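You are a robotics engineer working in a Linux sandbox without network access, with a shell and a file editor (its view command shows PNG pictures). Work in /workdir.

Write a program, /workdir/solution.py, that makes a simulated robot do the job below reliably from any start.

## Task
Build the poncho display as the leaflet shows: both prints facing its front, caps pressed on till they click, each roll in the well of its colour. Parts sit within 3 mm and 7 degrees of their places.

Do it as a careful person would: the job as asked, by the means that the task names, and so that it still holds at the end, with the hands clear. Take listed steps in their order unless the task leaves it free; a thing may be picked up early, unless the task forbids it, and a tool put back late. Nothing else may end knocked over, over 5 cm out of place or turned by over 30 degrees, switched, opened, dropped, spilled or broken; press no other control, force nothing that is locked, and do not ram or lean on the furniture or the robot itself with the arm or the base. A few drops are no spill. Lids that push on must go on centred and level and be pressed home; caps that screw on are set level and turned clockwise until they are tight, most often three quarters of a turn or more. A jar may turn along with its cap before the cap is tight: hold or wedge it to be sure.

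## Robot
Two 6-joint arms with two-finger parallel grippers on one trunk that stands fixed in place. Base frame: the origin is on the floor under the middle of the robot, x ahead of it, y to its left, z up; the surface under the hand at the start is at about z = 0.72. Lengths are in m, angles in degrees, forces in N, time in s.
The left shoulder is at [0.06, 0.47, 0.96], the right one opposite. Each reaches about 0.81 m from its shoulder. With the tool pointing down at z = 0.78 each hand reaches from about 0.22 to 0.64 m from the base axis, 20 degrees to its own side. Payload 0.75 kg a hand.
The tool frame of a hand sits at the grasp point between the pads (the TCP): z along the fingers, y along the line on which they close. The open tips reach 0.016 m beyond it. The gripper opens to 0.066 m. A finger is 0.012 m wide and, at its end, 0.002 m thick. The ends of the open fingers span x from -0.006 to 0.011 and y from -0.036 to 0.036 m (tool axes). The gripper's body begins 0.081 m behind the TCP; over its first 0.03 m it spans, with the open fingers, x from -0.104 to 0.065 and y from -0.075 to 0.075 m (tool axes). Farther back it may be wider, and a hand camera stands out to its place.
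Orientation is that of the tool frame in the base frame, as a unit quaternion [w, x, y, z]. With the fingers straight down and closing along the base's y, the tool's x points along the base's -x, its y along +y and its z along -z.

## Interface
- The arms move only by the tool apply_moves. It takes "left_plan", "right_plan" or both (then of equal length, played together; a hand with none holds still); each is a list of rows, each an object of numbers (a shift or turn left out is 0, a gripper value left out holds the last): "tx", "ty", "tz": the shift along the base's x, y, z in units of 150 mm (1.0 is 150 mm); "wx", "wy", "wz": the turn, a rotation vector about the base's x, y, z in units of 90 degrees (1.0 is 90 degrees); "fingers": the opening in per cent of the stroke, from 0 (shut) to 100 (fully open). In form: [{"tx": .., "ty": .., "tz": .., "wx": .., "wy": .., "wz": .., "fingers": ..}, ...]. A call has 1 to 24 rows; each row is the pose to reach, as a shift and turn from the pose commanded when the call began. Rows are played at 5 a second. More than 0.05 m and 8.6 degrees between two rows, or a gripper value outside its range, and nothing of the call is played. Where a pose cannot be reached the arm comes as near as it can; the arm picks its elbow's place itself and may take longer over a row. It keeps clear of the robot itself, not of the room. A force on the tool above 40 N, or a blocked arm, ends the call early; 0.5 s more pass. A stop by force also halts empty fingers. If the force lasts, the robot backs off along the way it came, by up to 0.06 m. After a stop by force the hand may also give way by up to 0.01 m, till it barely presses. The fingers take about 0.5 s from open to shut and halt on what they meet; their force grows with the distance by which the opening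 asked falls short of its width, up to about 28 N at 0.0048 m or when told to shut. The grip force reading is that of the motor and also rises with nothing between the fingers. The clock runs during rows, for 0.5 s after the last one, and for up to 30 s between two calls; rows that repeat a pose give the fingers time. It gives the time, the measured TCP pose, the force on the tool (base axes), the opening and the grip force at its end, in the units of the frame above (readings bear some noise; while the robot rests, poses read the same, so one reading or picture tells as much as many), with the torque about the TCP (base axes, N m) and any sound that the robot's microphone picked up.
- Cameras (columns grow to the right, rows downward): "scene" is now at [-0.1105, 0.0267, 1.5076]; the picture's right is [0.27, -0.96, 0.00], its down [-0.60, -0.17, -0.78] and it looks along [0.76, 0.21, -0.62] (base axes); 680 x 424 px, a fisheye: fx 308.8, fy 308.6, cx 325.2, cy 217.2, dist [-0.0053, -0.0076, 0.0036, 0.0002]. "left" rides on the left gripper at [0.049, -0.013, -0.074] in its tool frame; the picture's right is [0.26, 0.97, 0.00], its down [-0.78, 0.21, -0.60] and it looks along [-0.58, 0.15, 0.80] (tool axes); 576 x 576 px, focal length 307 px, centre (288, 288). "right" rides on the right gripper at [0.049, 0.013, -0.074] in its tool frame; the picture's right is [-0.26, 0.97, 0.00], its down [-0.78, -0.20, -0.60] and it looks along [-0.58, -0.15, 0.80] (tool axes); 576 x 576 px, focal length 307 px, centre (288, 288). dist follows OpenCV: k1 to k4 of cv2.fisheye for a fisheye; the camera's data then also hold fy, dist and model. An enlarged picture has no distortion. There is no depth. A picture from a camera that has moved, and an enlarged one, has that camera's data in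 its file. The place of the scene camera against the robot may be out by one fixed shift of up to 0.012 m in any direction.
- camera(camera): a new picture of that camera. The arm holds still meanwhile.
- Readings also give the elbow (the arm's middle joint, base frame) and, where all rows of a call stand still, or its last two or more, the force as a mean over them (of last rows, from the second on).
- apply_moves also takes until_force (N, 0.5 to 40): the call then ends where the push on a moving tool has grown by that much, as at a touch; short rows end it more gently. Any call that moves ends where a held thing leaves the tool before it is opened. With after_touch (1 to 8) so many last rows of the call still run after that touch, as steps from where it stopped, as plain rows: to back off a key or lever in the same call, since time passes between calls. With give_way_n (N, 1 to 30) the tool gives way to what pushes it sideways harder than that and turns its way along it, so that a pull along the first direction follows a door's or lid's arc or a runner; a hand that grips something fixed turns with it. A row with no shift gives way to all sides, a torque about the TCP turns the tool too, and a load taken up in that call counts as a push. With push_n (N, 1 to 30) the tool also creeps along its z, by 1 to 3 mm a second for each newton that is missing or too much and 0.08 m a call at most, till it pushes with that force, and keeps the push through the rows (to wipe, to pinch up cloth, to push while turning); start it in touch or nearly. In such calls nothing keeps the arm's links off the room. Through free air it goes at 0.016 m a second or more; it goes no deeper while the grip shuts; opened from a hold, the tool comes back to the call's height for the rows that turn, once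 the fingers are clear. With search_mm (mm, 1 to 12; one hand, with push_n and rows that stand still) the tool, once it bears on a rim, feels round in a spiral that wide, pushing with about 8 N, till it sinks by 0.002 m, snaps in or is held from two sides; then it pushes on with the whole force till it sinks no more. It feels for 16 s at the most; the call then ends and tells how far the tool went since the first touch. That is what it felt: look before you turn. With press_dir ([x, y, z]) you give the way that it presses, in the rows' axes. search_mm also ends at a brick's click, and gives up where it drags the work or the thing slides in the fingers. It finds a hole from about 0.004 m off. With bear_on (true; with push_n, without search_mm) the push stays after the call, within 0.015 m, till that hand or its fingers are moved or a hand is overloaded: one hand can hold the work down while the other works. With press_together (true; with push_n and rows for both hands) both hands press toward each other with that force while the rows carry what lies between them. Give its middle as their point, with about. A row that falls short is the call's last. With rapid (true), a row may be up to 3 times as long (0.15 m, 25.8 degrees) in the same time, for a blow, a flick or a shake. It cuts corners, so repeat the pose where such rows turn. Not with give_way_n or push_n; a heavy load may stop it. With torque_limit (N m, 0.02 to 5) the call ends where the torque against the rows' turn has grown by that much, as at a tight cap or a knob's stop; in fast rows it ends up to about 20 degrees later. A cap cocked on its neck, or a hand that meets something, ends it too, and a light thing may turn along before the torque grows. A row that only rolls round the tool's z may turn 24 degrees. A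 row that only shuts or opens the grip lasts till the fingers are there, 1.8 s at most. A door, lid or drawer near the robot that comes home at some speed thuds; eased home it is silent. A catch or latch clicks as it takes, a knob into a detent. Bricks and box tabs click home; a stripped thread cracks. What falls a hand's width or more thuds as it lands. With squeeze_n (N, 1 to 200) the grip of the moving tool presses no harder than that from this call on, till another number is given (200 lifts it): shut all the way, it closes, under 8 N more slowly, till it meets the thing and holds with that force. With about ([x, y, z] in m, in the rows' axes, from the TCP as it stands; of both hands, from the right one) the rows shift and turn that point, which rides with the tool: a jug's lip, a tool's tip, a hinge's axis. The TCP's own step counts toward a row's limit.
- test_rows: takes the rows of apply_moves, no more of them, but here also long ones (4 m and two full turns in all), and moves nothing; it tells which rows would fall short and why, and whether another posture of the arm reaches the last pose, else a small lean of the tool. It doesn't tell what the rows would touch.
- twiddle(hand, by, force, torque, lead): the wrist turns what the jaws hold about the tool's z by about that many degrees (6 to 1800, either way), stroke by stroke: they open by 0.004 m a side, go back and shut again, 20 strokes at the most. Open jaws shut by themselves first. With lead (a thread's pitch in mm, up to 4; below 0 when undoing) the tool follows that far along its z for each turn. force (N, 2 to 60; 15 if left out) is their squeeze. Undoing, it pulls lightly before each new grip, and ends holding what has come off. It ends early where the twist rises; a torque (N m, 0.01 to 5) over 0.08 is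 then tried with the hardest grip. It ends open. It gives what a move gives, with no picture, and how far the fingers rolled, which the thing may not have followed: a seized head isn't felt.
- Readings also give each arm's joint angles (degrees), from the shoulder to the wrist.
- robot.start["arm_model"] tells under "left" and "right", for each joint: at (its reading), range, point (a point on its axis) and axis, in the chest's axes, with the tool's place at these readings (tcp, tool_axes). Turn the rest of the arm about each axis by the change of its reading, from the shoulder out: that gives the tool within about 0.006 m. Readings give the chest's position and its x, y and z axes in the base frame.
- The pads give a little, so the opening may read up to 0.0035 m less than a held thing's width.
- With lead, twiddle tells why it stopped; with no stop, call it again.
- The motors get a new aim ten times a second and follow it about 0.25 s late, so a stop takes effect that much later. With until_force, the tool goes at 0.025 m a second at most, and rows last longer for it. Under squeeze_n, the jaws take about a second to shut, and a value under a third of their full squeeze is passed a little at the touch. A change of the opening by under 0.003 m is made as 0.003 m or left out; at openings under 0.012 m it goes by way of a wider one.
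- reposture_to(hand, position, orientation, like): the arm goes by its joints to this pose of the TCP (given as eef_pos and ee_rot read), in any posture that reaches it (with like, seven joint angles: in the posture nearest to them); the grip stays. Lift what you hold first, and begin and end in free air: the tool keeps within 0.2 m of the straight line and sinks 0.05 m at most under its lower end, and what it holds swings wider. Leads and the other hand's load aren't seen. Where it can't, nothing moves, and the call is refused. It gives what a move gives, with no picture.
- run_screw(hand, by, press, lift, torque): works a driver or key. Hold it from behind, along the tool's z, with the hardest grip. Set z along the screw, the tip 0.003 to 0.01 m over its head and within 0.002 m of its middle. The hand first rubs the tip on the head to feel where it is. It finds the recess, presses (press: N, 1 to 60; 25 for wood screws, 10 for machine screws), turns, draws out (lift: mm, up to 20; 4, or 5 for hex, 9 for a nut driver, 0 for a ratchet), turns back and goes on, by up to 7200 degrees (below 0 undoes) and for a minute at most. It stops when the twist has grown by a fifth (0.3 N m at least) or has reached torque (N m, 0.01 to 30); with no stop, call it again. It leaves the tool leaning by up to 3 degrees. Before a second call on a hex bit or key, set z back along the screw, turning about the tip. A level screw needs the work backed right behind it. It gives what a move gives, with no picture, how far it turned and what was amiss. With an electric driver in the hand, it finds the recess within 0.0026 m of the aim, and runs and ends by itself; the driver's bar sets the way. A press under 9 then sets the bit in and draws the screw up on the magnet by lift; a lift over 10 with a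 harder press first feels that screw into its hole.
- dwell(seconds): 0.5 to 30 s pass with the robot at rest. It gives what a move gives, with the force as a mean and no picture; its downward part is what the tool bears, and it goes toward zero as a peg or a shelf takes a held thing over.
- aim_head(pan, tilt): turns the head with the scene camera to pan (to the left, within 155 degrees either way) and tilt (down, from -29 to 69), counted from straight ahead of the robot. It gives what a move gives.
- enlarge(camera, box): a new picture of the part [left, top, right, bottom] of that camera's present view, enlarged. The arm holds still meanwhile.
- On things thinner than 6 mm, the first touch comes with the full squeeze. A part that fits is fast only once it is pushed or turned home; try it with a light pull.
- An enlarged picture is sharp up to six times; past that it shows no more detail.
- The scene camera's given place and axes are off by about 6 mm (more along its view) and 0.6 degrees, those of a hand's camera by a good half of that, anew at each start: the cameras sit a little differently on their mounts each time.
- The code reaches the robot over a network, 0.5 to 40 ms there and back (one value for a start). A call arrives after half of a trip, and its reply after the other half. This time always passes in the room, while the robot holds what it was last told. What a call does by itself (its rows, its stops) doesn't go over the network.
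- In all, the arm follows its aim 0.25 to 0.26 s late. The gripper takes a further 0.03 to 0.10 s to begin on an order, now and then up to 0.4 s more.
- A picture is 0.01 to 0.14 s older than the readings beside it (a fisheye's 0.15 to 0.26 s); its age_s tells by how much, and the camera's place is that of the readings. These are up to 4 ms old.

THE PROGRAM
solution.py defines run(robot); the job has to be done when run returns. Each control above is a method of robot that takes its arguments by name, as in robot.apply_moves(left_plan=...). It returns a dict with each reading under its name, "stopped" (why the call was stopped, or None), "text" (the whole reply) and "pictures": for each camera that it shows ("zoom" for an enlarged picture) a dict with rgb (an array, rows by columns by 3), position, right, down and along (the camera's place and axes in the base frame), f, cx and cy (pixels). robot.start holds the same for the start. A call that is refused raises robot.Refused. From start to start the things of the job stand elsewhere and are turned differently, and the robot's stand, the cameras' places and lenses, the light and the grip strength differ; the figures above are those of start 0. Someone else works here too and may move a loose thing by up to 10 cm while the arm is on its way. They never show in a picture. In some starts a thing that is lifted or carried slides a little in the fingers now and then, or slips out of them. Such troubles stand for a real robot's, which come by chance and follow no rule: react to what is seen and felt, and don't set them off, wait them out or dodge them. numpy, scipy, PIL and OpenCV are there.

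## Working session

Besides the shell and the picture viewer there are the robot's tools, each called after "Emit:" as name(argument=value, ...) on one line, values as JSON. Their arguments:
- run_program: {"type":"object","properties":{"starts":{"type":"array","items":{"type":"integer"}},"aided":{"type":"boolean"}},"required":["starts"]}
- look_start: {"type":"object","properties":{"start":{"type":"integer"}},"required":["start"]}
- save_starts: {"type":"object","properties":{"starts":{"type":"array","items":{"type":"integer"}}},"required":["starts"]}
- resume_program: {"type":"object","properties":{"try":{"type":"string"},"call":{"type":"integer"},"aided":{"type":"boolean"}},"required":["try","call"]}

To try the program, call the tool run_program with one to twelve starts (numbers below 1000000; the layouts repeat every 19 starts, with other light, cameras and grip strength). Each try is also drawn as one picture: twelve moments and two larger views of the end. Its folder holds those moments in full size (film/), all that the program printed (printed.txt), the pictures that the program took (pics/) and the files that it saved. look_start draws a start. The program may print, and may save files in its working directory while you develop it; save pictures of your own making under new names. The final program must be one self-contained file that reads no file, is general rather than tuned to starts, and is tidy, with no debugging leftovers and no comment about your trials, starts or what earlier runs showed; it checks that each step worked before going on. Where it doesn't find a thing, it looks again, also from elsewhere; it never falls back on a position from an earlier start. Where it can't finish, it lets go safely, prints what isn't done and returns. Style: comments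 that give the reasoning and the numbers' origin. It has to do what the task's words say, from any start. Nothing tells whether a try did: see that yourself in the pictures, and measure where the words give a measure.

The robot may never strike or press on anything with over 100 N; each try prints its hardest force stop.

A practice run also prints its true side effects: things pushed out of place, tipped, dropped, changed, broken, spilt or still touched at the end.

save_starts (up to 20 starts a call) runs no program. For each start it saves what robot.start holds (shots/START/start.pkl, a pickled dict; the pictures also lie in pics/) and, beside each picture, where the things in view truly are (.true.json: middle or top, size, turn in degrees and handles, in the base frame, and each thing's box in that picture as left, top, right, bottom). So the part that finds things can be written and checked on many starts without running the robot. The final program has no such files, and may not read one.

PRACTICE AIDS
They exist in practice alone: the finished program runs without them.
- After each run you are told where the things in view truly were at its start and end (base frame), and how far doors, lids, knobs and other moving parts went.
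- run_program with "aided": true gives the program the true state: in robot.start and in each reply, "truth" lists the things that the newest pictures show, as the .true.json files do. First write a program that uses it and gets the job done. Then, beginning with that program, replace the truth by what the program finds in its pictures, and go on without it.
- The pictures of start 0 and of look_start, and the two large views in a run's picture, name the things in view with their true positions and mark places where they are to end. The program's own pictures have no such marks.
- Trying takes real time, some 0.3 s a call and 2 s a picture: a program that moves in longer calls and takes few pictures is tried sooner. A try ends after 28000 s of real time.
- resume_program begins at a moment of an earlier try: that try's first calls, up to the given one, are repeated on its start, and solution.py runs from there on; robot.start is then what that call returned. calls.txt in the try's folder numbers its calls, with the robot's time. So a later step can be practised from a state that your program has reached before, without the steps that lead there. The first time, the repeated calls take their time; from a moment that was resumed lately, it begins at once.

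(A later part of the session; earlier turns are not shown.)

View /workdir/runs/020_start102/film.png

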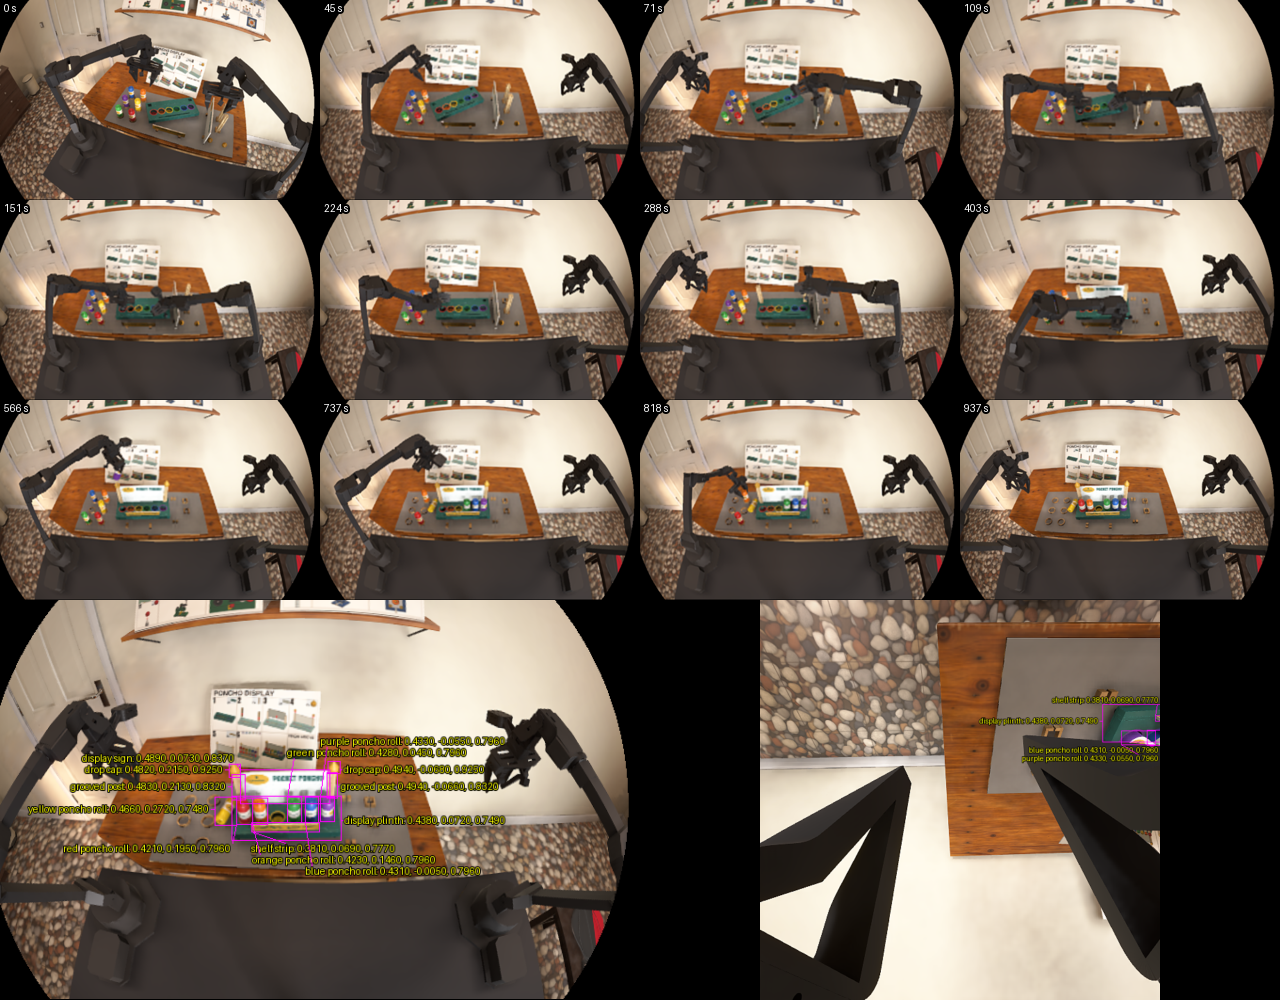

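```bash
cd /workdir && ./lg.sh 020_start102 419 434 | head -50; cat src/g_plan.py
```

```text
[419 685s] CONFIRM plinth 61
[419 685s] CONFIRM green roll 74
[419 685s] SITS green roll True [0.8 0.2 0.5 -0.2 -0. -30. ]
[419 685s] CHECKPOINT step15 cpu 151
[419 685s] STEP 16 fit_roll [2]
[421 685s] CONFIRM plinth 52
[421 685s] SITS yellow roll False [-236.5 15.1 -20.2 -0.3 0.1 87.3]
[421 685s] LEG yellow roll cost 1.6 left home [x0 z75 lean15 head30]
[422 692s] l move 6.6s to [0.417,0.329,0.853] err [0.3 -0.3 0.1] w=57.8 F=[1.5,-2.1,4.6]
[424 692s] CONFIRM yellow roll 84
[425 695s] l move 2.6s to [0.428,0.334,0.804] err [-0.6 0.5 -0.4] w=57.8 F=[-8.1,3.0,4.0]
[426 696s] GRIP left 0 -> 36.7
[427 698s] l move 1.9s to [0.429,0.334,0.834] err [-0.7 1.3 -1. ] w=36.7 F=[0.3,-0.5,-9.3]
[429 698s] CONFIRM yellow roll 67 grip [x0 z75 lean15 head31] [19. -0.3 72.3]
[430 705s] text: apply_moves ['stopped in row 6 (left hand): the held thing left the tool; the commanded pose is now the measured one'] 
[431 705s] reposture left 0.7s moved [-0.3 0.3 -0.1]
[432 706s] reposture right 0.8s moved [0. 0. 0.]
[432 706s] l move 7.9s to [0.424,0.098,0.858] err [-0.9 176.1 39. ] w=0.0 F=[-1.6,-0.4,-3.0]
[432 706s] TROUBLE ^^^^^^^^^^^^^^^^^^^
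[433 707s] GRIP left 0 -> 0.0
[433 707s] LOSE yellow roll at [0.422,0.274,0.823] yaw -22 tilt 1
[434 708s] GRIP left 12 -> 12.0


# -------------------------------------------------------------------------------- planning

BACK = 0.05     # from this far back along the fingers a part is looked at and approached
FAR = 0.03      # gaps beyond this do not matter
# All that the gripper's body passes through as it approaches; the fingers taper, and need no more room.
SWEPT = [Solid.around(np.vstack([solid.corners, solid.corners - (0, 0, BACK)])) for solid in HOUSING]


def depths(planes, points):
    """For each of a stack of convex bodies, how far outside it the nearest of some points lies."""
    heights = planes.transpose(1, 0, 2).astype(np.float32) @ np.c_[points, np.ones(len(points))].T.astype(np.float32)
    return heights.max(0).min(1)


def gaps(frames, pieces, obstacles):
    """The least gap between solids that ride on each of some frames and (solid, bonus) obstacles.

    Two convex bodies are nearest at an edge of the one or at a corner of the other. Near edges
    the gap comes out a little too small."""
    result, back = np.full(len(frames), FAR), inverse(frames)
    boxes = np.array([(solid.corners.min(0) - FAR, solid.corners.max(0) + FAR) for solid, _ in obstacles])
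    for piece in pieces if len(boxes) else []:
        corners = carry(frames, piece.corners)
        meets = ((corners.min(1) < boxes[:, 1:]) & (corners.max(1) > boxes[:, :1])).all(-1)
        for (solid, bonus), near in itertools.compress(zip(obstacles, meets), meets.any(1)):
            near = np.flatnonzero(near & (result > -0.004))
            for some in np.array_split(near, len(near) // 300 + 1):
                gap = np.minimum(depths(solid.planes @ frames[some], piece.wire),
                                 depths(piece.planes @ back[some], solid.corners))
                result[some] = np.minimum(result[some], gap + bonus)
    return result


def arm_gaps(hand, joints, opening, obstacles, load=(), housing=HOUSING):
    frames = links(hand, joints)
    return np.min([gaps(frames[3], [FORE_SOLID], obstacles), gaps(frames[5], [*housing, *load], obstacles)]
                  + [gaps(frames[5] @ side @ shift(y=opening / 2), [FINGER], obstacles)
                     for side in (np.eye(4), MIRROR)], 0)


def beyond(value, limit, scale):
    return np.maximum((value - limit) / scale, 0) ** 2


def strain(joints, span):
    """How ill a posture serves: stretched, near a joint's stop, or with a straight wrist."""
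    slack = np.minimum(joints - LOWEST, HIGHEST - joints)
    bend, slack = joints[..., 4], np.minimum(np.delete(slack, 4, -1).min(-1), HIGHEST[4] - joints[..., 4])
    cost = (beyond(span, 0.54, 0.03) + beyond(-bend, -35 * DEG, 12 * DEG)
            + beyond(-slack, -22 * DEG, 12 * DEG) + beyond(-slack, -7 * DEG, 1 * DEG))
    return np.where((span < 0.594) & (bend > 14 * DEG) & (slack > 3 * DEG), cost, np.inf)


def tightness(gap):
    """The hand is true to about 3 mm, so a smaller gap is only taken where there is no other way."""
    return np.where(gap > 0, beyond(-gap, -0.014, 0.005) + beyond(-gap, -0.004, 0.0007), np.inf)


def post_grips():
    # Low grips give the foot less lever against the fingers. On a post that lies flat the
    # fingertips stay clear of the board only if they stop 11 mm short.
    return [(shift(z=height) @ attitude(heading, lean, rolled) @ shift(z=-short),
             8 * (height - 0.05) + 0.2 * rolled + 200 * short)
            for height in (0.05, 0.07, 0.09, 0.11, 0.13, 0.145) for heading in (0, 90, 180, 270)
            for lean, short in ((25, 0), (37, 0), (49, 0), (60, 0), (72, 0), (49, 0.0145), (60, 0.0125), (74, 0.011))
            for rolled in (False, True)]


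def roll_grips():
    # The highest grip is partly on the rounded top. Short ones reach behind the sign, or take a lying roll.
    return [(shift(z=height) @ attitude(0, lean, rolled) @ shift(z=-short), cost + 0.2 * rolled + 200 * short)
            for height, cost in ((0.062, 0), (0.075, 0.15), (0.087, 1)) for rolled in (False, True)
            for lean, short in [(each, 0) for each in (0, 15, 28, 40, 52, 64, 76)]
            + [(22, 0.006), (35, 0.006), (52, 0.005), (70, 0.004)]]


def cap_grips():
    # The last 16 mm of the pads lie on the cap's short wall, the fingertips 2.5 mm over its foot.
    return [(shift(z=0.0025 + 0.008 * np.cos(lean * DEG) + 0.0085 * np.sin(lean * DEG))
             @ attitude(0, lean, rolled) @ shift(-0.0025, 0, 0.008 - TIP), (lean / 25) ** 2 + 0.2 * rolled)
            for lean in (0, 10, 20, 30, 40, 50) for rolled in (False, True)]


def plate_grips(height, places):
    # Off its middle a plate's weight twists it in the fingers.
    return [(shift(x, 0, height) @ attitude(heading, lean), (x / 0.06) ** 2 + (lean / 70) ** 2)
            for x in places for heading in (0, 180) for lean in np.arange(-66, 67, 11)]


def usable(shape, grips):
    """The grips (tool poses in the part's frame) that keep the gripper's body off the part."""
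    tools, costs = (np.array(column) for column in zip(*grips))
    clear = gaps(tools, HOUSING, [(solid, 0) for solid in shape.solids]) > 0.008
    return tools[clear], costs[clear]


GRIPS = {shape: usable(shape, grips) for shape, grips in (
    (POST, post_grips()), (ROLL, roll_grips()), (CAP, cap_grips()),
    (SIGN, plate_grips(0.120, np.linspace(-0.09, 0.09, 9))), (STRIP, plate_grips(0.033, np.linspace(-0.08, 0.08, 7))))}
# Here both shoulders are 0.6 m away, which leaves a hand free to lean any way it has to.
HANDY = np.array([0.43, 0.0])
ALL_ROUND = turn_z(np.arange(0, 360, 15))


def remoteness(place):
    """The cost of a place of the plinth, on the scale of strain()."""
    return np.sum(((place[:2, 3] - HANDY) / (0.05, 0.07)) ** 2)


def open_way(hand, ends, room):
    """A joint path between two postures, by way of raised and drawn-in ones; room(joints) gives gaps."""
    nodes = [*ends, PARKED]
    for tool in tool_at(hand, ends):
        inward = unit((shoulder(hand) - tool[:3, 3]) * (1, 1, 0))
        moves = [rise * np.array([0, 0, 1]) + pull * inward for rise in (0.04, 0.1, 0.17, 0.25) for pull in (0, 0.07, 0.16)]
        joints, span = joints_for(hand, shift(*np.transpose(moves)) @ tool)
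        nodes += list(joints[np.isfinite(strain(joints, span))])
    for end in ends:
        nodes += [np.r_[end[0], np.radians([lift, 105]), wrist]
                  for lift in (-30, -10) for wrist in (end[3:], ends.mean(0)[3:], (0, 95 * DEG, end[5]))]
    nodes = np.array(nodes)
    rooms = room(nodes)
    # The arm strays up to a centimetre from its path; its ends may lie closer than that.
    for margin in (0.022, 0.014, 0.008):
        points, checked = nodes[(rooms >= margin) | (np.arange(len(nodes)) < 2)], set()
        lengths = np.abs((points[:, None] - points) * (2, 2, 1.5, 1, 1, 0.8)).max(-1) + 0.15
        while True:
            distances, previous = dijkstra(lengths, indices=1, return_predecessors=True)
            if np.isinf(distances[0]):
                break
            chain = [0]
            while chain[-1] != 1:
                chain.append(previous[chain[-1]])
            unchecked = [pair for pair in itertools.pairwise(chain) if pair not in checked]
            if not unchecked:
                return points[chain[1:]]
            a, b = unchecked[0]
            samples = resampled(hand, points[[a, b]], lambda total: np.linspace(0, total, int(3 * total) + 3))
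            tools = tool_at(hand, samples)[:, :3, 3]
            need = np.min([np.full(len(samples), margin)] + [
                gap - 0.002 + 0.15 * np.linalg.norm(tools - tool[:3, 3], axis=1)
                for gap, tool in zip(rooms[:2], tool_at(hand, ends))], 0)
            if (room(samples) >= need).all():
                checked.add((a, b))
            else:
                lengths[a, b] = lengths[b, a] = 0
    raise Trouble(f'the {hand} arm has no free way')


def climb(hand, start, room):
    """A joint path up out of a tight place, a centimetre at a time, each step to where there is the most room."""
    moves = shift(*lattice((0, -0.006, 0.006), (0, -0.006, 0.006), [0.01]).T)[:, None]
    turns = twist(np.c_[np.zeros((7, 3)), np.vstack([np.zeros(3), np.eye(3), -np.eye(3)]) * 2 * DEG])
    path, rooms = [start], list(room(start[None]))
    while rooms[-1] < 0.022 and len(path) < 25:
        steps, span = joints_for(hand, (moves @ tool_at(hand, path[-1]) @ turns).reshape(-1, 4, 4))
        gap = room(steps)
        merit = gap - 0.001 * strain(steps, span) - 0.01 * np.abs(steps - path[-1]).max(1)
        if np.isinf(merit.max()) or gap[merit.argmax()] < min(rooms[0] - 0.002, 0.004):
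            break
        path.append(steps[merit.argmax()])
        rooms.append(gap[merit.argmax()])


@dataclass
class Berth:
    """Where a part is taken from or left: poses of which any will do, each with a cost."""
    seats: np.ndarray
    clear: float                    # the height of the part's origin at which it is free
    costs: np.ndarray = 0.0
    kind: str = 'home'              # or 'rest', where it waits for a grip, or 'shift', to slide the grip

    def __post_init__(self):
        self.costs = self.costs + np.zeros(len(self.seats))

    def lifted(self):
        return shift(z=np.maximum(self.clear - self.seats[:, 2, 3], 0)) @ self.seats


@dataclass
class Leg:
    """One carry: which arm takes a part by which grip, and where to."""
    cost: float
    arm: Arm = None
    grip: np.ndarray = None
    berth: Berth = None
    last_arm: Arm = None            # the one that brings it to its goal in the end
    next_grip: np.ndarray = None


class Planner:
    def __init__(self, scene):
        self.scene = scene
        self.tried = []             # arm, part and grip of each attempt to take something

    def things(self, but=None):
        """All that stands up from the table, as (solid, bonus) pairs; a bonus is added to the gap."""
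        scene, board = self.scene, self.scene.deck()
        middle = shift(*board[:3, 3]) @ turn_z(wrapped(yaw_of(board) - 90, 180))
        # The leaflet leans backward on the table behind the board.
        leaflet = Solid.around([(x, y, z) for x, z in ((0.215, 0), (0.26, 0.27), (0.5, 0.27), (0.5, 0))
                                for y in both(0.3)]).at(middle)
        return [(solid, 0.003 * (part is scene.plinth)) for part in scene.parts if part.known and part is not but
                for solid in part.solids()] + [(solid, 0) for solid in TRUNK + scene.fixtures() + [leaflet]]

    def obstacles(self, arm=None, but=None):
        """Also the floors, and what is in one arm's way of the other."""
        floors = [block(both(1), both(1), (0.5, TABLE_TOP)), BOARD.solids[0].at(self.scene.deck())]
        # Heights are known so well that a floor may be passed closely: its gap counts 9 mm more,
        # but never more than fourfold, which keeps a real gap.
        result = [(floor, 0.009) for floor in floors] + [(Solid(f.corners, 4 * f.planes), 0) for f in floors]
        others = [solid for other in self.scene.arms if arm and other is not arm for solid in other.solids()]
        return result + self.things(but) + [(solid, 0) for solid in others]

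    def costs(self, arm, part, berth, grips):
        """For each seat and grip, the cost of standing there, backing off and lifting the part."""
        seated = berth.seats[:, None] @ grips
        stages = np.stack([seated, seated @ shift(z=-BACK), berth.lifted()[:, None] @ grips])
        joints, span = joints_for(arm.hand, stages)
        cost = strain(joints, span).max(0)
        cost[(np.abs(joints[1:] - joints[0]) > 50 * DEG).any((0, -1))] = np.inf
        obstacles, gap = self.obstacles(but=part), np.full(cost.shape, FAR)
        opening = part.shape.opening - part.shape.cramped * (berth.kind == 'home')
        for stage, housing in ((joints[0], SWEPT), (joints[2], HOUSING)):
            open_ = np.isfinite(cost) & (gap > 0)
            if open_.any():
                gap[open_] = np.minimum(gap[open_], arm_gaps(arm.hand, stage[open_], opening, obstacles, (), housing))
        return cost + tightness(gap) + berth.costs[:, None]

    def spots(self, part, turns):
        """Free places on the board for a part that has one of these turns, the handiest for both arms first."""
        board, seats = self.scene.deck(), on_floor(part.shape, turns)
        places = carry(board, lattice(np.arange(-0.39, 0.391, 0.015), np.arange(-0.15, 0.151, 0.015), [0]))
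        places = shift(*places[np.argsort(np.hypot(places[:, 0] - 0.06, np.abs(places[:, 1]) + 0.47))].T)
        things, solids, taken, found = self.things(but=part), part.shape.solids, [], []
        for place in places[gaps(places @ seats[0], solids, things) > 0.018]:
            if len(found) < 5 and all(apart(place, other)[0] > 0.05 for other in taken):
                free = (place @ seats)[gaps(place @ seats, solids, things) > 0.017]
                taken.append(place)
                found.append(Berth(free, free[0, 2, 3] + 0.025, kind='rest'))
        return found

    def rests(self, part):
        """Where a part can wait for another grip. A well keeps a post from falling over."""
        if part.shape is POST:
            top = self.scene.plinth.world()
            return [Berth(top @ shift(*well) @ ALL_ROUND, top[2, 3] + 0.015, kind='rest') for well in WELLS[1:5]]
        return self.spots(part, ALL_ROUND)

    def shifts(self, part):
        """Where a plate can stand on its edge, loose between the jaws, while the hand moves along it."""
        board = self.scene.deck()
        places = shift(*carry(board, lattice(np.arange(-0.36, 0.361, 0.06), np.arange(-0.15, 0.151, 0.05), [0])).T)
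        seats = (places[:, None] @ turn_z(np.arange(0, 360, 30))).reshape(-1, 4, 4)
        feet = carry(inverse(board) @ seats, part.shape.solids[0].corners)
        seats = seats[(np.abs(feet[..., :2]) < (0.41, 0.16)).all((1, 2))]
        seats = seats[gaps(seats, part.shape.solids, self.things(but=part)) > 0.015]
        return Berth(seats[::len(seats) // 60 + 1], BOARD_TOP + 0.03, kind='shift')

    def origin(self, part, least=0.03):
        """The berth that a part lies in now; it is lifted until it is clear of all around it."""
        frame, lifts = part.world(), np.arange(least, 0.2, 0.005)
        clear = gaps(shift(z=lifts) @ frame, part.shape.solids, self.obstacles(but=part)) > 0.011
        return Berth(frame @ (ALL_ROUND if part.shape.outline else np.eye(4)[None]),
                     frame[2, 3] + lifts[clear.argmax()], kind='rest')

    def plinth_places(self):
        """Places, square with the board, to which the plinth can be slid; the handiest first."""
        scene, now, board = self.scene, self.scene.plinth.world(), self.scene.deck()
        upright = shift(z=now[2, 3] - BOARD_TOP) @ turn_z(180 * round((yaw_of(now) - yaw_of(board)) / 180))
        offsets = lattice(np.arange(-0.15, 0.151, 0.005), np.arange(-0.095, 0.096, 0.005), [0])
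        places, given = board @ shift(*offsets.T) @ upright, []
        loose = [solid for part in scene.parts[1:] if part.known and part.parent is None for solid in part.solids()]
        obstacles = [(solid, 0) for solid in loose + scene.fixtures()]
        margin = min(gaps(now[None], PLINTH.solids, obstacles)[0], 0.006) - 0.002
        for place in sorted(places[gaps(places, PLINTH.solids, obstacles) > 0.013], key=remoteness):
            if (all(apart(place, other)[0] > 0.012 for other in given)
                    and gaps(between(now, place, np.linspace(0, 1, 12)), PLINTH.solids, obstacles).min() > margin):
                given.append(place)
                yield place

    def hook(self, arm, well, goal, shared):
        """The cost and the turn of the tool with which shut fingers best follow a well to the goal."""
        plinth, leans = self.scene.plinth, np.array(list(itertools.product(range(0, 360, 15), (10, 22, 34, 44), (0, 1))))
        # The pads' middle crosses the rim in the well's middle, with the tips 13 mm below it.
        hooks = attitude(*leans.T) @ shift(-0.0025, 0, 0.013 / np.cos(leans[:, 1] * DEG) - TIP)
        # Where both hands pull, each keeps to its own half of the plinth.
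        other_half = [block((0, -3 * well[0, 3]), both(0.3), (0, 0.4))] * shared
        worst, frames = np.zeros(len(hooks)), between(plinth.world(), goal, np.linspace(0, 1, 5))
        with self.scene.belief.supposing():
            for plinth.local in frames:
                obstacles = self.obstacles(but=plinth) + [(solid.at(plinth.local), 0.006) for solid in other_half]
                tools = shift(*(plinth.local @ well)[:3, 3]) @ hooks
                joints, span = joints_for(arm.hand, np.stack([tools, tools @ shift(z=-BACK)]))
                cost = strain(joints, span).max(0)
                open_ = np.isfinite(cost + worst)
                if open_.any():
                    cost[open_] += tightness(arm_gaps(arm.hand, joints[0, open_], 0, obstacles, (), SWEPT))
                worst = np.maximum(worst, cost)
        costs = worst + (leans[:, 1] / 30) ** 2 + 0.2 * leans[:, 2]
        return costs.min(), hooks[costs.argmin()]

    def hooks(self, goal):
        """How far toward a goal the plinth can be drawn in one go, and the well and hook of each hand."""
        (left, right), now = self.scene.arms, self.scene.plinth.world()
        wells = sorted((shift(x, y) for x, y, _ in WELLS), key=lambda well: -(now @ well)[1, 3])

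        def best(choices, end, shared):
            hooks = [(*self.hook(arm, wells[k], end, shared), arm, wells[k]) for arm, k in choices]
            cost, hook, arm, well = hooks[np.argmin([each[0] + rank for rank, each in enumerate(hooks)])]
            return {arm: (well, hook)} if cost < 12 else {}

        for end in (goal, between(now, goal, 0.5)):
            hooks = best([(left, 0), (left, 1)], end, True) | best([(right, 5), (right, 4)], end, True)
            if len(hooks) == 2:
                return end, hooks
        # One hand alone cannot steer it, so it only brings it 5 cm toward the other's reach.
        end = between(now, goal, min(1, 0.05 / apart(now, goal)[0]))
        hooks = best([(right, 2), (left, 3), (right, 3), (left, 2)], end, False)
        if not hooks:
            raise Trouble('no hand reaches the plinth')
        return end, hooks

    def leg(self, part, goal, holder=None):
        """The first carry of the best way to bring a part to its goal."""
        scene, (grips, liking) = self.scene, GRIPS[part.shape]
        origin, takes, leaves, best = self.origin(part), [], [], Leg(np.inf)
        for arm in scene.arms:
            if holder is None:
                # A part that is still to be taken was not served well by a grip of that height and lean.
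                alike = [np.abs(grips[:, 2] - grip[2]).max(1) < 1e-6 for *who, grip in self.tried if who == [arm, part]]
                table = self.costs(arm, part, origin, grips) + liking + 3 * sum(alike)
                takes.append((arm, grips, table.min(0), inverse(part.world()) @ origin.seats[table.argmin(0)] @ grips))
            elif holder is arm:
                takes.append((arm, inverse(part.local)[None], np.zeros(1), inverse(part.local)[None]))
            cost = self.costs(arm, part, goal, grips).min(0) + liking
            leaves.append((arm, grips[np.isfinite(cost)], cost[np.isfinite(cost)]))
        takes = [(arm, *[column[np.isfinite(columns[1])] for column in columns])
                 for arm, *columns in takes if np.isfinite(columns[1]).any()]
        for arm, firsts, cost, actual in takes:
            cost = cost + self.costs(arm, part, goal, firsts).min(0)
            if cost.min() < best.cost:
                best = Leg(cost.min(), arm, actual[cost.argmin()], goal, arm)
        # A second grip takes time and is a risk of its own: it has to save this much strain.
        extra = 4.0
        if best.cost < extra + min(cost.min(initial=np.inf) for _, _, cost in leaves):
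            return best
        for berth in [self.shifts(part)] if part.shape in (SIGN, STRIP) else self.rests(part):
            onward = [(other, seconds, self.costs(other, part, berth, seconds) + cost)
                      for other, seconds, cost in leaves if len(seconds) and len(berth.seats)]
            for arm, firsts, cost, actual in takes if onward else []:
                there = self.costs(arm, part, berth, firsts) + cost
                for other, seconds, table in onward:
                    if berth.kind == 'shift':
                        total = there[:, :, None] + table[:, None] + self.slide_costs(arm, other, berth, firsts, seconds)
                        seat, first, second = np.unravel_index(total.argmin(), total.shape)
                        total = total[seat, first, second]
                    else:
                        total = there.min(1) + (table.min() if part.shape.outline else table.min(1))
                        seat = total.argmin()
                        total, first, second = total[seat], there[seat].argmin(), table[seat].argmin()
                    if total + extra < best.cost:
                        seats = berth.seats if part.shape.outline else berth.seats[[seat]]
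                        best = Leg(total + extra, arm, actual[first], Berth(seats, berth.clear, kind=berth.kind),
                                   other, seconds[second])
        return best

    @staticmethod
    def slide_costs(arm, other, berth, firsts, seconds):
        """A grip slides along a plate only if it stays the same hand's and the wrist need not flip."""
        before, after = (joints_for(arm.hand, berth.seats[:, None] @ grips)[0] for grips in (firsts, seconds))
        same_side = (arm is other) & (firsts[:, None, 1, 1] * seconds[:, 1, 1] > 0)
        travel = np.abs(before[:, :, None] - after[:, None]).max(-1)
        return np.where(same_side & (travel < 120 * DEG), travel, np.inf)

    def route(self, arm, goal, opening, part=None):
        """The way to a goal posture, as joint paths with their speeds."""
        load = [solid.at(part.local) for solid in part.shape.solids] if part else []
        room = partial(arm_gaps, arm.hand, opening=opening, obstacles=self.obstacles(arm, part), load=load)
        ends = np.array([arm.joints.true(), goal])
        with suppress(Trouble):
            return [(open_way(arm.hand, ends, room), 1.0)]
        up, down = (climb(arm.hand, end, room) for end in ends)
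        ways = (up[1:], 0.3), (open_way(arm.hand, np.array([up[-1], down[-1]]), room), 1.0), (down[-2::-1], 0.3)
        return [(path, speed) for path, speed in ways if len(path)]
```

```bash
cd /workdir && cat src/b_shapes.py; cat ck.py; cat /tmp/ed.py
```

```text
# ------------------------------------------------------------------------------ the parts

# All sizes are measured on the parts. The board's top is the floor that everything stands on.
BOARD_TOP, TABLE_TOP, PLINTH_HIGH = 0.729, 0.720, 0.040
# In the plinth's frame: origin in the middle of its top, x along it, the front toward -y.
SOCKETS = [(x, 0.050, -0.020) for x in both(0.140)]
WELLS = [(0.05 * k - 0.125, -0.012, -0.020) for k in range(6)]
SLOT = (0.0, -0.058, -0.012)
# In a post's frame: origin in the middle of its foot, the groove toward +x.
POST_HIGH, GROOVE_FLOOR, PEG_X, PEG_HIGH = 0.158, 0.020, -0.002, 0.009

# Hue, its tolerance, and the ranges of saturation and brightness with the board's grey as 1.
# In bright light the warm colours lose red, which shifts them toward green.
COLOURS = {
    'grey': (0, 400, (-1, 0.17), (0.62, 1.45)),
    'pale': (0, 400, (-1, 0.3), (0.6, 9)),
    'teal': (174, 16, (0.28, 0.75), (0.25, 2.0)),
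    'cream': (0, 400, (-1, 0.26), (1.05, 9)),
    'wood': (39, 15, (0.15, 0.52), (0.8, 9)),
    'ochre': (42, 9, (0.5, 0.92), (0.25, 2.2)),
    'red': (0, 13, (0.45, 2), (0.5, 9)),
    'orange': (28, 11, (0.45, 2), (0.7, 9)),
    'yellow': (62, 20, (0.4, 2), (0.8, 9)),
    'green': (127, 24, (0.35, 2), (0.4, 9)),
    'blue': (220, 18, (0.4, 2), (0.4, 9)),
    'purple': (272, 24, (0.35, 2), (0.4, 9)),
}
ROLL_COLOURS = ['red', 'orange', 'yellow', 'green', 'blue', 'purple']


def line(*corners, step=0.003):
    """Samples along a chain of straight edges, as rows of point and direction."""
    rows = []
    for start, end in itertools.pairwise(np.array(corners, float)):
        length = np.linalg.norm(end - start)
        count = max(2, int(length / step))
        # The last millimetres are left out: at a corner the next edge blurs this one.
        shares = 0.5 + ((np.arange(count) + 0.5) / count - 0.5) * max(0.5, 1 - 0.003 / length)
        rows.append(np.c_[start + np.outer(shares, end - start), np.tile(unit(end - start), (count, 1))])
    return np.vstack(rows)


def rectangle(x, y, z, long, wide, step=0.003):
    return line(*[(x + a * long / 2, y + b * wide / 2, z)
                  for a, b in ((-1, -1), (1, -1), (1, 1), (-1, 1), (-1, -1))], step=step)


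def box_edges(long, wide, low, high, step=0.003):
    return np.vstack([rectangle(0, 0, z, long, wide, step) for z in (low, high)] + [
        line((x, y, low), (x, y, high), step=step) for x in both(long / 2) for y in both(wide / 2)])


def circle(x, y, z, radius, count=36):
    a = np.arange(count) * 2 * np.pi / count
    return np.c_[x + radius * np.cos(a), y + radius * np.sin(a), 0 * a + z, -np.sin(a), np.cos(a), 0 * a]


def lattice(xs, ys, zs):
    return np.array(list(itertools.product(xs, ys, zs)), float)


@dataclass(eq=False)
class Shape:
    """One kind of part, with its origin in the middle of its foot and z up."""
    solids: list
    creases: np.ndarray             # sharp edges
    coloured: np.ndarray            # points that show the part's colour from any side
    outline: tuple = ()             # (radius, height) along a round part's wall
    width: float = 0.0              # between the jaws
    opening: float = 0.0            # of the jaws on the way to and from it
    cramped: float = 0.0            # by this much less in its place, for want of room
    high: float = 0.0
    stand: list = field(default_factory=list)   # what holds it on the board
    sure: float = 0.5               # the share of its edges that a picture has to show

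    def edges(self, eye):
        """The creases, and the contour that a round wall shows to an eye in the part's frame."""
        if not self.outline:
            return self.creases
        wall = line(*[(r, 0, z) for r, z in self.outline], step=0.002)
        r, z, out, up = wall[:, 0], wall[:, 2], wall[:, 5], -wall[:, 3]
        cosine = (r - up * (eye[2] - z) / np.maximum(out, 1e-6)) / max(np.hypot(*eye[:2]), 1e-6)
        rows = [self.creases]
        for side in (-1, 1):
            a = np.arctan2(eye[1], eye[0]) + side * np.arccos(np.clip(cosine, -1, 1))
            points = np.c_[r * np.cos(a), r * np.sin(a), z]
            normals = np.c_[out * np.cos(a), out * np.sin(a), up]
            rows.append(np.c_[points, unit(np.cross(normals, points - eye))][np.abs(cosine) < 0.97])
        return np.vstack(rows)


def plate(long, high, feet, colour_heights):
    """A 5 mm plate along x with its print toward -y, between two pairs of blocks."""
    return Shape([block(both(long / 2), both(0.0025), (0, high))], box_edges(long, 0.005, 0, high),
                 lattice(np.linspace(-0.45, 0.45, 13) * long, [0], colour_heights),
                 width=0.005, opening=0.026, cramped=0.006, high=high,
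                 stand=[block((x - 0.009, x + 0.009), both(0.02), (0, 0.018)) for x in both(feet)])


def post_edges():
    half, lip, flare, back = 0.011, 0.00315, 0.006, 0.003
    rows = [rectangle(0, 0, 0, 0.022, 0.022), circle(PEG_X, 0, POST_HIGH + PEG_HIGH, 0.0026, 10),
            line(*[(x, y, POST_HIGH) for x, y in ((half, flare), (half, half), (-half, half), (-half, -half),
                                                  (half, -half), (half, -flare))], step=0.002),
            line((back, -half, POST_HIGH), (back, half, POST_HIGH), step=0.002)]
    rows += [line((x, y, 0), (x, y, POST_HIGH), step=0.005) for x in both(half) for y in both(half)]
    for side in (-1, 1):
        rows += [line((half, side * lip, GROOVE_FLOOR), (half, side * lip, POST_HIGH - 0.007), step=0.005),
                 line((half, side * lip, POST_HIGH - 0.007), (half, side * flare, POST_HIGH),
                      (back, side * flare, POST_HIGH), step=0.002)]
    return np.vstack(rows)


BOARD = Shape([block(both(0.42), both(0.17), (-0.009, 0))], rectangle(0, 0, 0, 0.84, 0.34, 0.008),
              lattice(np.linspace(-0.4, 0.4, 11), np.linspace(-0.15, 0.15, 5), [0]))
PLINTH = Shape(
    [block(both(0.165), both(0.072), (-0.028, 0))],
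    np.vstack([box_edges(0.330, 0.144, -0.028, 0, 0.006), rectangle(*SLOT[:2], 0, 0.202, 0.0058, 0.005)]
              + [circle(x, y, 0, 0.0244, 28) for x, y, _ in WELLS]
              + [rectangle(x, y, 0, 0.0228, 0.0228, 0.002) for x, y, _ in SOCKETS]),
    lattice(np.linspace(-0.155, 0.155, 12), (-0.045, 0.025, 0.067), [0]),
    sure=0.75)      # a shift by one well leaves two thirds of its edges in place
SIGN = plate(0.272, 0.136, 0.085, (0.025, 0.045, 0.128))
STRIP = plate(0.200, 0.040, 0.070, (0.010, 0.031))
POST = Shape([block(both(0.011), both(0.011), (0, POST_HIGH)),
              round_solid([(0.004, POST_HIGH), (0.0026, POST_HIGH + PEG_HIGH)], 8).at(shift(PEG_X))],
             post_edges(), lattice(both(0.007), both(0.007), np.linspace(0.03, 0.155, 8)),
             width=0.022, opening=0.046, high=POST_HIGH + PEG_HIGH,
             stand=[block(both(0.019), both(0.019), (0, 0.018))])
CAP_OUTLINE = [(0.0155, 0), (0.0155, 0.012), (0.005, 0.026), (0.001, 0.034)]
CAP = Shape([round_solid(CAP_OUTLINE[:2]), round_solid([(0.011, 0.012), CAP_OUTLINE[-1]], 8)],
            np.vstack([circle(0, 0, z, radius) for radius, z in CAP_OUTLINE[:2]]),
            np.vstack([circle(0, 0, 0.006, 0.011, 10)[:, :3], lattice([0], [0], (0.008, 0.015, 0.022))]),
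            outline=CAP_OUTLINE, width=0.031, opening=0.054, high=0.034)
# A roll's top is rounded off; the label's two borders are its only sharp edges.
ROLL_OUTLINE = [(0.019, 0)] + [(0.0122 + 0.0068 * np.cos(a), 0.0882 + 0.0068 * np.sin(a))
                               for a in np.radians(np.arange(0, 91, 9))]
ROLL = Shape([round_solid(ROLL_OUTLINE[:2] + ROLL_OUTLINE[-1:])],
             np.vstack([circle(0, 0, z, 0.0192) for z in (0.040, 0.070)]),
             np.vstack([circle(0, 0, z, 0.012, 8)[:, :3] for z in (0.010, 0.026, 0.078, 0.090)]),
             outline=ROLL_OUTLINE, width=0.038, opening=0.058, cramped=0.008, high=0.095,
             stand=[round_solid([(0.026, 0), (0.026, 0.010)])])
PLATES = (SIGN, STRIP)
"""load a checkpoint into the current source"""
from devlib import *
S=load('z'); globals().update({k:v for k,v in S.__dict__.items() if not k.startswith('__')})
class _R:
    class Refused(Exception): pass
def ck(run,step):
    path=glob.glob(f'/workdir/runs/{run}/ck_*_step{step}.pkl')[0]
    class U(pickle.Unpickler):
        def persistent_load(s,p): return _R() if p[0]=='robot' else S.__dict__[p[1]]
    j=U(open(path,'rb')).load()[0]; j.planner.__dict__.setdefault('tried',[]); return j
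def desc(g): return f"x{g[0,3]*1e3:.0f} z{g[2,3]*1e3:.0f} l{np.degrees(np.arccos(np.clip(-g[2,2],-1,1))):.0f} h{np.degrees(np.arctan2(g[1,2],g[0,2])):.0f}{'r' if g[2,0]>1e-6 else ''}"
def table(j,arm,part,berth,grips):
    seated=berth.seats[:,None]@grips
    stages=np.stack([seated,seated@shift(z=-BACK),berth.lifted()[:,None]@grips])
    joints,span=joints_for(arm.hand,stages); st=strain(joints,span).max(0)
    obs=j.planner.obstacles(but=part)
    gap=np.min([arm_gaps(arm.hand,s.reshape(-1,6),part.shape.opening,obs).reshape(st.shape) for s in joints],0)
    return st,gap,span.max(0),joints
import sys
def sub(f, old, new, count=1):
    p=f'/workdir/src/{f}'; import glob; p=glob.glob(p+'*')[0]
    s=open(p).read()
    assert s.count(old)>=1, (f, old[:60])
    assert count==0 or s.count(old)==count, (f, s.count(old), old[:60])
    open(p,'w').write(s.replace(old,new))
def between_(f, start, end, new):
    import glob; p=glob.glob(f'/workdir/src/{f}*')[0]; s=open(p).read()
    assert s.count(start)==1,(f,start,s.count(start))
    a=s.index(start); b=s.index(end,a) if end else len(s)
    open(p,'w').write(s[:a]+new+s[b:])
```

```bash
cd /workdir && for s in 71 88 90 46 109 99 107 103; do echo "== $s"; grep -nE "TROUBLE|LOSE|text:|REFUSED" runs/020_start$s/dev.txt | grep -v "heard: snap'\] None" | cut -c1-200; done; cat src/e_arm.py
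```

```text
== 71
863:[338   533s] TROUBLE ~~~~~~^^^^^^^^^^^^^^^^^^^^^^^^^^^^^^^^^^^^^^^^^
883:[342   536s] LOSE red roll at [0.406, 0.289, 0.729] yaw -0 tilt 0 0.0s cpu
== 88
952:[392   632s]    text: apply_moves ['stopped in row 8 (left hand): the held thing left the tool; the commanded pose is now the measured one'] 
956:[394   634s] TROUBLE ^^^^^^^^^^^^^^^^^^^
972:[395   635s] LOSE green roll at [0.343, 0.269, 0.767] yaw 0 tilt 1 0.0s cpu
== 90
549:[199   311s] TROUBLE Traceback (most recent call last):
958:[349   561s]    text: apply_moves ['stopped in row 1 (right hand): the held thing left the tool; the commanded pose is now the measured one'] 
961:[351   563s] TROUBLE  np.arange(1, 4), DOWN))
1007:[373   596s] TROUBLE ~~~~~~^^^^^^^^^^^^^^^^^^^^^^^^^^^^^^^^^^^^^^^^^
1027:[377   599s] LOSE red roll at [0.406, 0.29, 0.729] yaw 0 tilt 0 0.0s cpu
== 46
552:[221   359s] LOSE cap at [0.405, -0.275, 0.729] yaw 0 tilt 0 0.0s cpu
553:[221   359s] TROUBLE Traceback (most recent call last):
685:[274   441s]    text: apply_moves ['stopped in row 1 (left hand): the held thing left the tool; the commanded pose is now the measured one'] 
688:[276   442s] TROUBLE + np.arange(1, 4), DOWN))
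1146:[445   746s] TROUBLE   task(*arguments)
== 109
686:[251   401s] LOSE cap at [0.354, -0.071, 0.729] yaw 90 tilt 0 0.0s cpu
687:[251   401s] TROUBLE Traceback (most recent call last):
884:[339   540s] TROUBLE ~~~~~~^^^^^^^^^^^^^^^^^^^^^^^^^^^^^^^^^^^^^^^^^
905:[343   543s] LOSE red roll at [0.407, 0.289, 0.729] yaw -0 tilt 0 0.0s cpu
1014:[387   629s] TROUBLE 8, in attempt
1105:[412   674s] TROUBLE 8, in attempt
1667:[655  1119s]    text: apply_moves ['stopped in row 5 (left hand): the held thing left the tool; the commanded pose is now the measured one'] 
1671:[657  1121s] TROUBLE ^^^^^^^^^^^^^^^^^^^
1687:[658  1122s] LOSE blue roll at [0.585, 0.375, 0.757] yaw -0 tilt 0 0.0s cpu
== 99
542:[224   356s] LOSE cap at [0.399, -0.324, 0.729] yaw -0 tilt 0 0.0s cpu
543:[224   356s] TROUBLE Traceback (most recent call last):
== 107
742:[308   482s]    text: apply_moves ['stopped in row 2 (right hand): the force on the tool passed its limit at 40 N (the readings are from after the stop); the commanded pose is now the measured one
== 103
529:[215   341s] LOSE cap at [0.404, -0.275, 0.729] yaw 0 tilt 0 0.0s cpu
530:[215   341s] TROUBLE Traceback (most recent call last):


# ---------------------------------------------------------------------------- moving an arm

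# What the joint offsets do not explain of a tool's pose; it changes with the posture.
WANDER = spread(0.5, 0.1)
# Of each joint's drive in N m/rad, from how far it gives under a known load.
STIFFNESS = np.array([43, 200, 170, 10, 42, 10])
# A joint comes to rest short of its command: it sags under the arm's weight, and its friction
# grows with that load. The figures are a fit to the lag of the joints at rest, in degrees.
WEIGHTS = (0.83, 1.53, 0.49)        # for each metre of lever of the elbow, the wrist and the tool
SAG = np.array([0, 1, 0.72, 4.5, 2.3, 14])
FRICTION = np.array([0.14, 0.15, 0.08, 0.14, 0.19, 0.13])
LOAD_FRICTION = np.array([0, 0.57, 0.57, 0, 0, 0])
# Drawn in and high up, where an arm hides nothing of the board from the head.
PARKED = np.radians([15, -30, 112, 0, 90, 0])


def camera_pose(picture):
    u, _, v = np.linalg.svd(np.column_stack([picture['right'], picture['down'], picture['along']]))
    return pose(u @ v, picture['position'])


def lead(hand, joints, sense, push):
    """How far a command has to lead joints that turn in some sense, to exert a wrench as well."""
    frames, rates = links(hand, joints), jacobian(hand, joints)
    masses = frames[2], frames[4], frames[5] @ shift(-0.021)
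    load = sum(wrench(frame[:3, 3], (0, 0, -weight)) @ rates * (np.arange(6) < bearers)
               for frame, weight, bearers in zip(masses, WEIGHTS, (2, 3, 6)))
    return np.radians(sense * (FRICTION + LOAD_FRICTION * np.abs(load)) - SAG * load) + push @ rates / STIFFNESS


def duration(hand, path):
    """Rows that each leg of a joint path takes at full speed, well within a row's limits."""
    tools = tool_at(hand, path)
    distance, angle = apart(tools[:-1], tools[1:])
    return np.max([distance / 0.04, angle / (7 * DEG), np.abs(np.diff(path, axis=0)).max(1) / (9 * DEG)], 0)


def resampled(hand, path, steps):
    """A joint path cut up anew; steps(total) gives the cuts, counted in rows at full speed."""
    fine = np.vstack([np.linspace(a, b, 12, endpoint=False) for a, b in itertools.pairwise(path)] + [path[-1]])
    clock = np.r_[0, np.cumsum(duration(hand, fine) + 1e-9)]
    cuts = steps(clock[-1])
    return np.column_stack([np.interp(cuts, clock, joint) for joint in fine.T])


def eased(total, speed):
    """Cuts that start gently and end slowly, so that the joints stop where their leads say."""
    cuts, step = [0.0], 0.15
    while cuts[-1] < total:
        step = min(speed, 2 * step, 0.45 * (total - cuts[-1]) + 0.02)
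        cuts.append(min(total, cuts[-1] + step))
    return np.array(cuts[1:])


class Arm:
    def __init__(self, robot, belief, hand, team):
        self.robot, self.hand, self.team = robot, hand, team
        self.joints = Joints(belief, hand)
        self.tool = Frame(belief, np.eye(4), WANDER, self.joints)
        self.command, self.sense, self.width, self.heard = None, np.zeros(6), STROKE, ''
        self.note(robot.start)
        # The task puts a hand camera's error at a good half of 6 mm and 0.6 degrees.
        self.lens = robot.start['pictures'][hand]
        self.eye = Frame(belief, inverse(self.joints.world()) @ camera_pose(self.lens), spread(3, 0.35), self.tool)

    def note(self, reply):
        """Takes the readings; the tool's pose has finer digits than the joints and sharpens them."""
        joints = np.radians(np.delete(reply[self.hand + '_joint angles'], 2))
        w, x, y, z = reply[self.hand + '_ee_rot']
        read = pose(Rotation.from_quat([x, y, z, w]).as_matrix(), reply[self.hand + '_eef_pos'])
        tool = tool_at(self.hand, joints)
        scale = 1 / np.r_[[0.08 * MM] * 3, [0.04 * DEG] * 3]
        rates = scale[:, None] * (adjoint(inverse(tool)) @ jacobian(self.hand, joints))
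        joints += np.linalg.solve(rates.T @ rates + np.eye(6) / (0.03 * DEG) ** 2,
                                  rates.T @ (scale * untwist(inverse(tool) @ read)))
        kept = np.exp(-np.abs(joints - self.joints.reading).max() / (25 * DEG))
        self.tool.local = twist(kept * untwist(self.tool.local))
        self.tool.belief.loosen(self.tool, (1 - kept ** 2) * WANDER, kept)
        self.joints.reading, self.width = joints, reply[self.hand + '_grip_width']
        self.heard += ' '.join(row for row in reply['text'].splitlines() if row.startswith('heard'))

    def solids(self, wider=0.0):
        frames = links(self.hand, self.joints.true())
        return ([solid.at(self.tool.world()) for solid in fingers(self.width + wider) + HOUSING]
                + [UPPER_SOLID.at(frames[1]), FORE_SOLID.at(frames[3])])

    def joints_for(self, tools):
        return joints_for(self.hand, tools @ inverse(self.tool.local))[0]

    def reset(self, joints):
        """Goes to a posture by the robot's own means, which makes the commanded pose known."""
        command = tool_at(self.hand, joints + lead(self.hand, joints, 0, np.zeros(6)))
        x, y, z, w = Rotation.from_matrix(command[:3, :3]).as_quat()
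        self.command = tool_at(self.hand, self.joints.reading)
        self.note(self.robot.reposture_to(
            hand=self.hand, position=command[:3, 3].tolist(), orientation=[w, x, y, z],
            like=np.insert(np.degrees(joints), 2, 0).tolist()))
        self.command, self.sense = command, np.zeros(6)

    def halt(self, reply, reason):
        """A stop drops the commands of both arms, and rows count from those: so both get new ones."""
        for arm in self.team:
            arm.note(reply)
            with suppress(self.robot.Refused):
                arm.reset(arm.joints.reading)
        raise Trouble(reason)

    def play(self, commands, opening=None):
        """Sends commanded tool poses as rows, with more between them where they lie far apart."""
        poses = [self.command]
        for command in commands:
            distance, angle = apart(poses[-1], command)
            count = int(max(distance / 0.049, angle / (8.4 * DEG))) + 1
            poses += list(between(poses[-1], command, np.arange(1, count + 1) / count))
        for chunk in np.array_split(np.array(poses[1:]), (len(poses) + 22) // 24):
            shifts = (chunk[:, :3, 3] - self.command[:3, 3]) / 0.15
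            turns = untwist(chunk @ inverse(self.command))[:, 3:] / (90 * DEG)
            rows = [dict(zip(('tx', 'ty', 'tz', 'wx', 'wy', 'wz'), row)) for row in np.c_[shifts, turns].tolist()]
            if opening is not None:
                rows[0]['fingers'] = float(np.clip(100 * opening / STROKE, 0, 100))
            reply = self.robot.apply_moves(**{self.hand + '_plan': rows})
            if reply['stopped']:
                self.halt(reply, reply['stopped'])
            self.note(reply)
            self.command = chunk[-1]
        return reply

    def grip(self, opening):
        self.play([self.command] * 2, opening)

    def run(self, rows, opening=None, forces=None):
        """Goes through true joint positions, one a row, the tool exerting a force in each."""
        commands, anchor = [], self.joints.true()
        for row, force in zip(rows, np.zeros((len(rows), 3)) if forces is None else forces):
            moved = np.abs(row - anchor) > 0.04 * DEG
            self.sense, anchor = np.where(moved, np.sign(row - anchor), self.sense), np.where(moved, row, anchor)
            push = wrench(tool_at(self.hand, row)[:3, 3], force)
            commands.append(row - self.joints.offset + lead(self.hand, row, self.sense, push))
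        return self.play(tool_at(self.hand, np.array(commands + commands[-1:])), opening)

    def follow(self, path, speed=1.0, opening=None, free=True):
        """Runs smoothly along a joint path. In free air it ends within a few millimetres."""
        rows = resampled(self.hand, np.vstack([self.joints.true(), path]), lambda total: eased(total, speed))
        reply = self.run(rows, opening)
        distance, angle = apart(tool_at(self.hand, rows[-1]), self.joints.world())
        if free and (distance > 0.011 or angle > 3 * DEG):
            self.halt(reply, f'the {self.hand} hand stopped {distance / MM:.0f} mm short')

    def path_through(self, tools):
        """The joints for tool poses that lie close together and near the present one."""
        path = self.joints_for(np.array([self.tool.world(), *tools]))
        if (np.abs(np.diff(path, axis=0)) > 35 * DEG).any() or (path < LOWEST).any() or (path > HIGHEST).any():
            raise Trouble(f'the {self.hand} wrist cannot follow a straight move')
        return path[1:]

    def glide(self, tools, speed=0.5, opening=None, free=True):
        """Moves the tool along straight lines through some poses."""
        poses = [self.tool.world()]
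        for tool in tools:
            distance, angle = apart(poses[-1], tool)
            count = int(max(distance / 0.015, angle / (5 * DEG))) + 1
            poses += list(between(poses[-1], tool, np.arange(1, count + 1) / count))
        self.follow(self.path_through(poses[1:]), speed, opening, free)

    def haul(self, tool, force):
        """Steps toward a pose with a level force; gives the lag, and the force for the next step."""
        goal = self.joints_for(tool)
        self.run([goal], forces=[force])
        lag = (tool - self.tool.world())[:2, 3]
        rates = (adjoint(shift(*-tool[:3, 3])) @ jacobian(self.hand, goal))[:2]
        force = force + np.r_[0.6 * np.linalg.solve(rates / STIFFNESS @ rates.T, lag), 0]
        # Some 5 N a hand move the plinth; much more would only mean that it has met something.
        return np.linalg.norm(lag), force * 12 / max(np.linalg.norm(force), 12)
```

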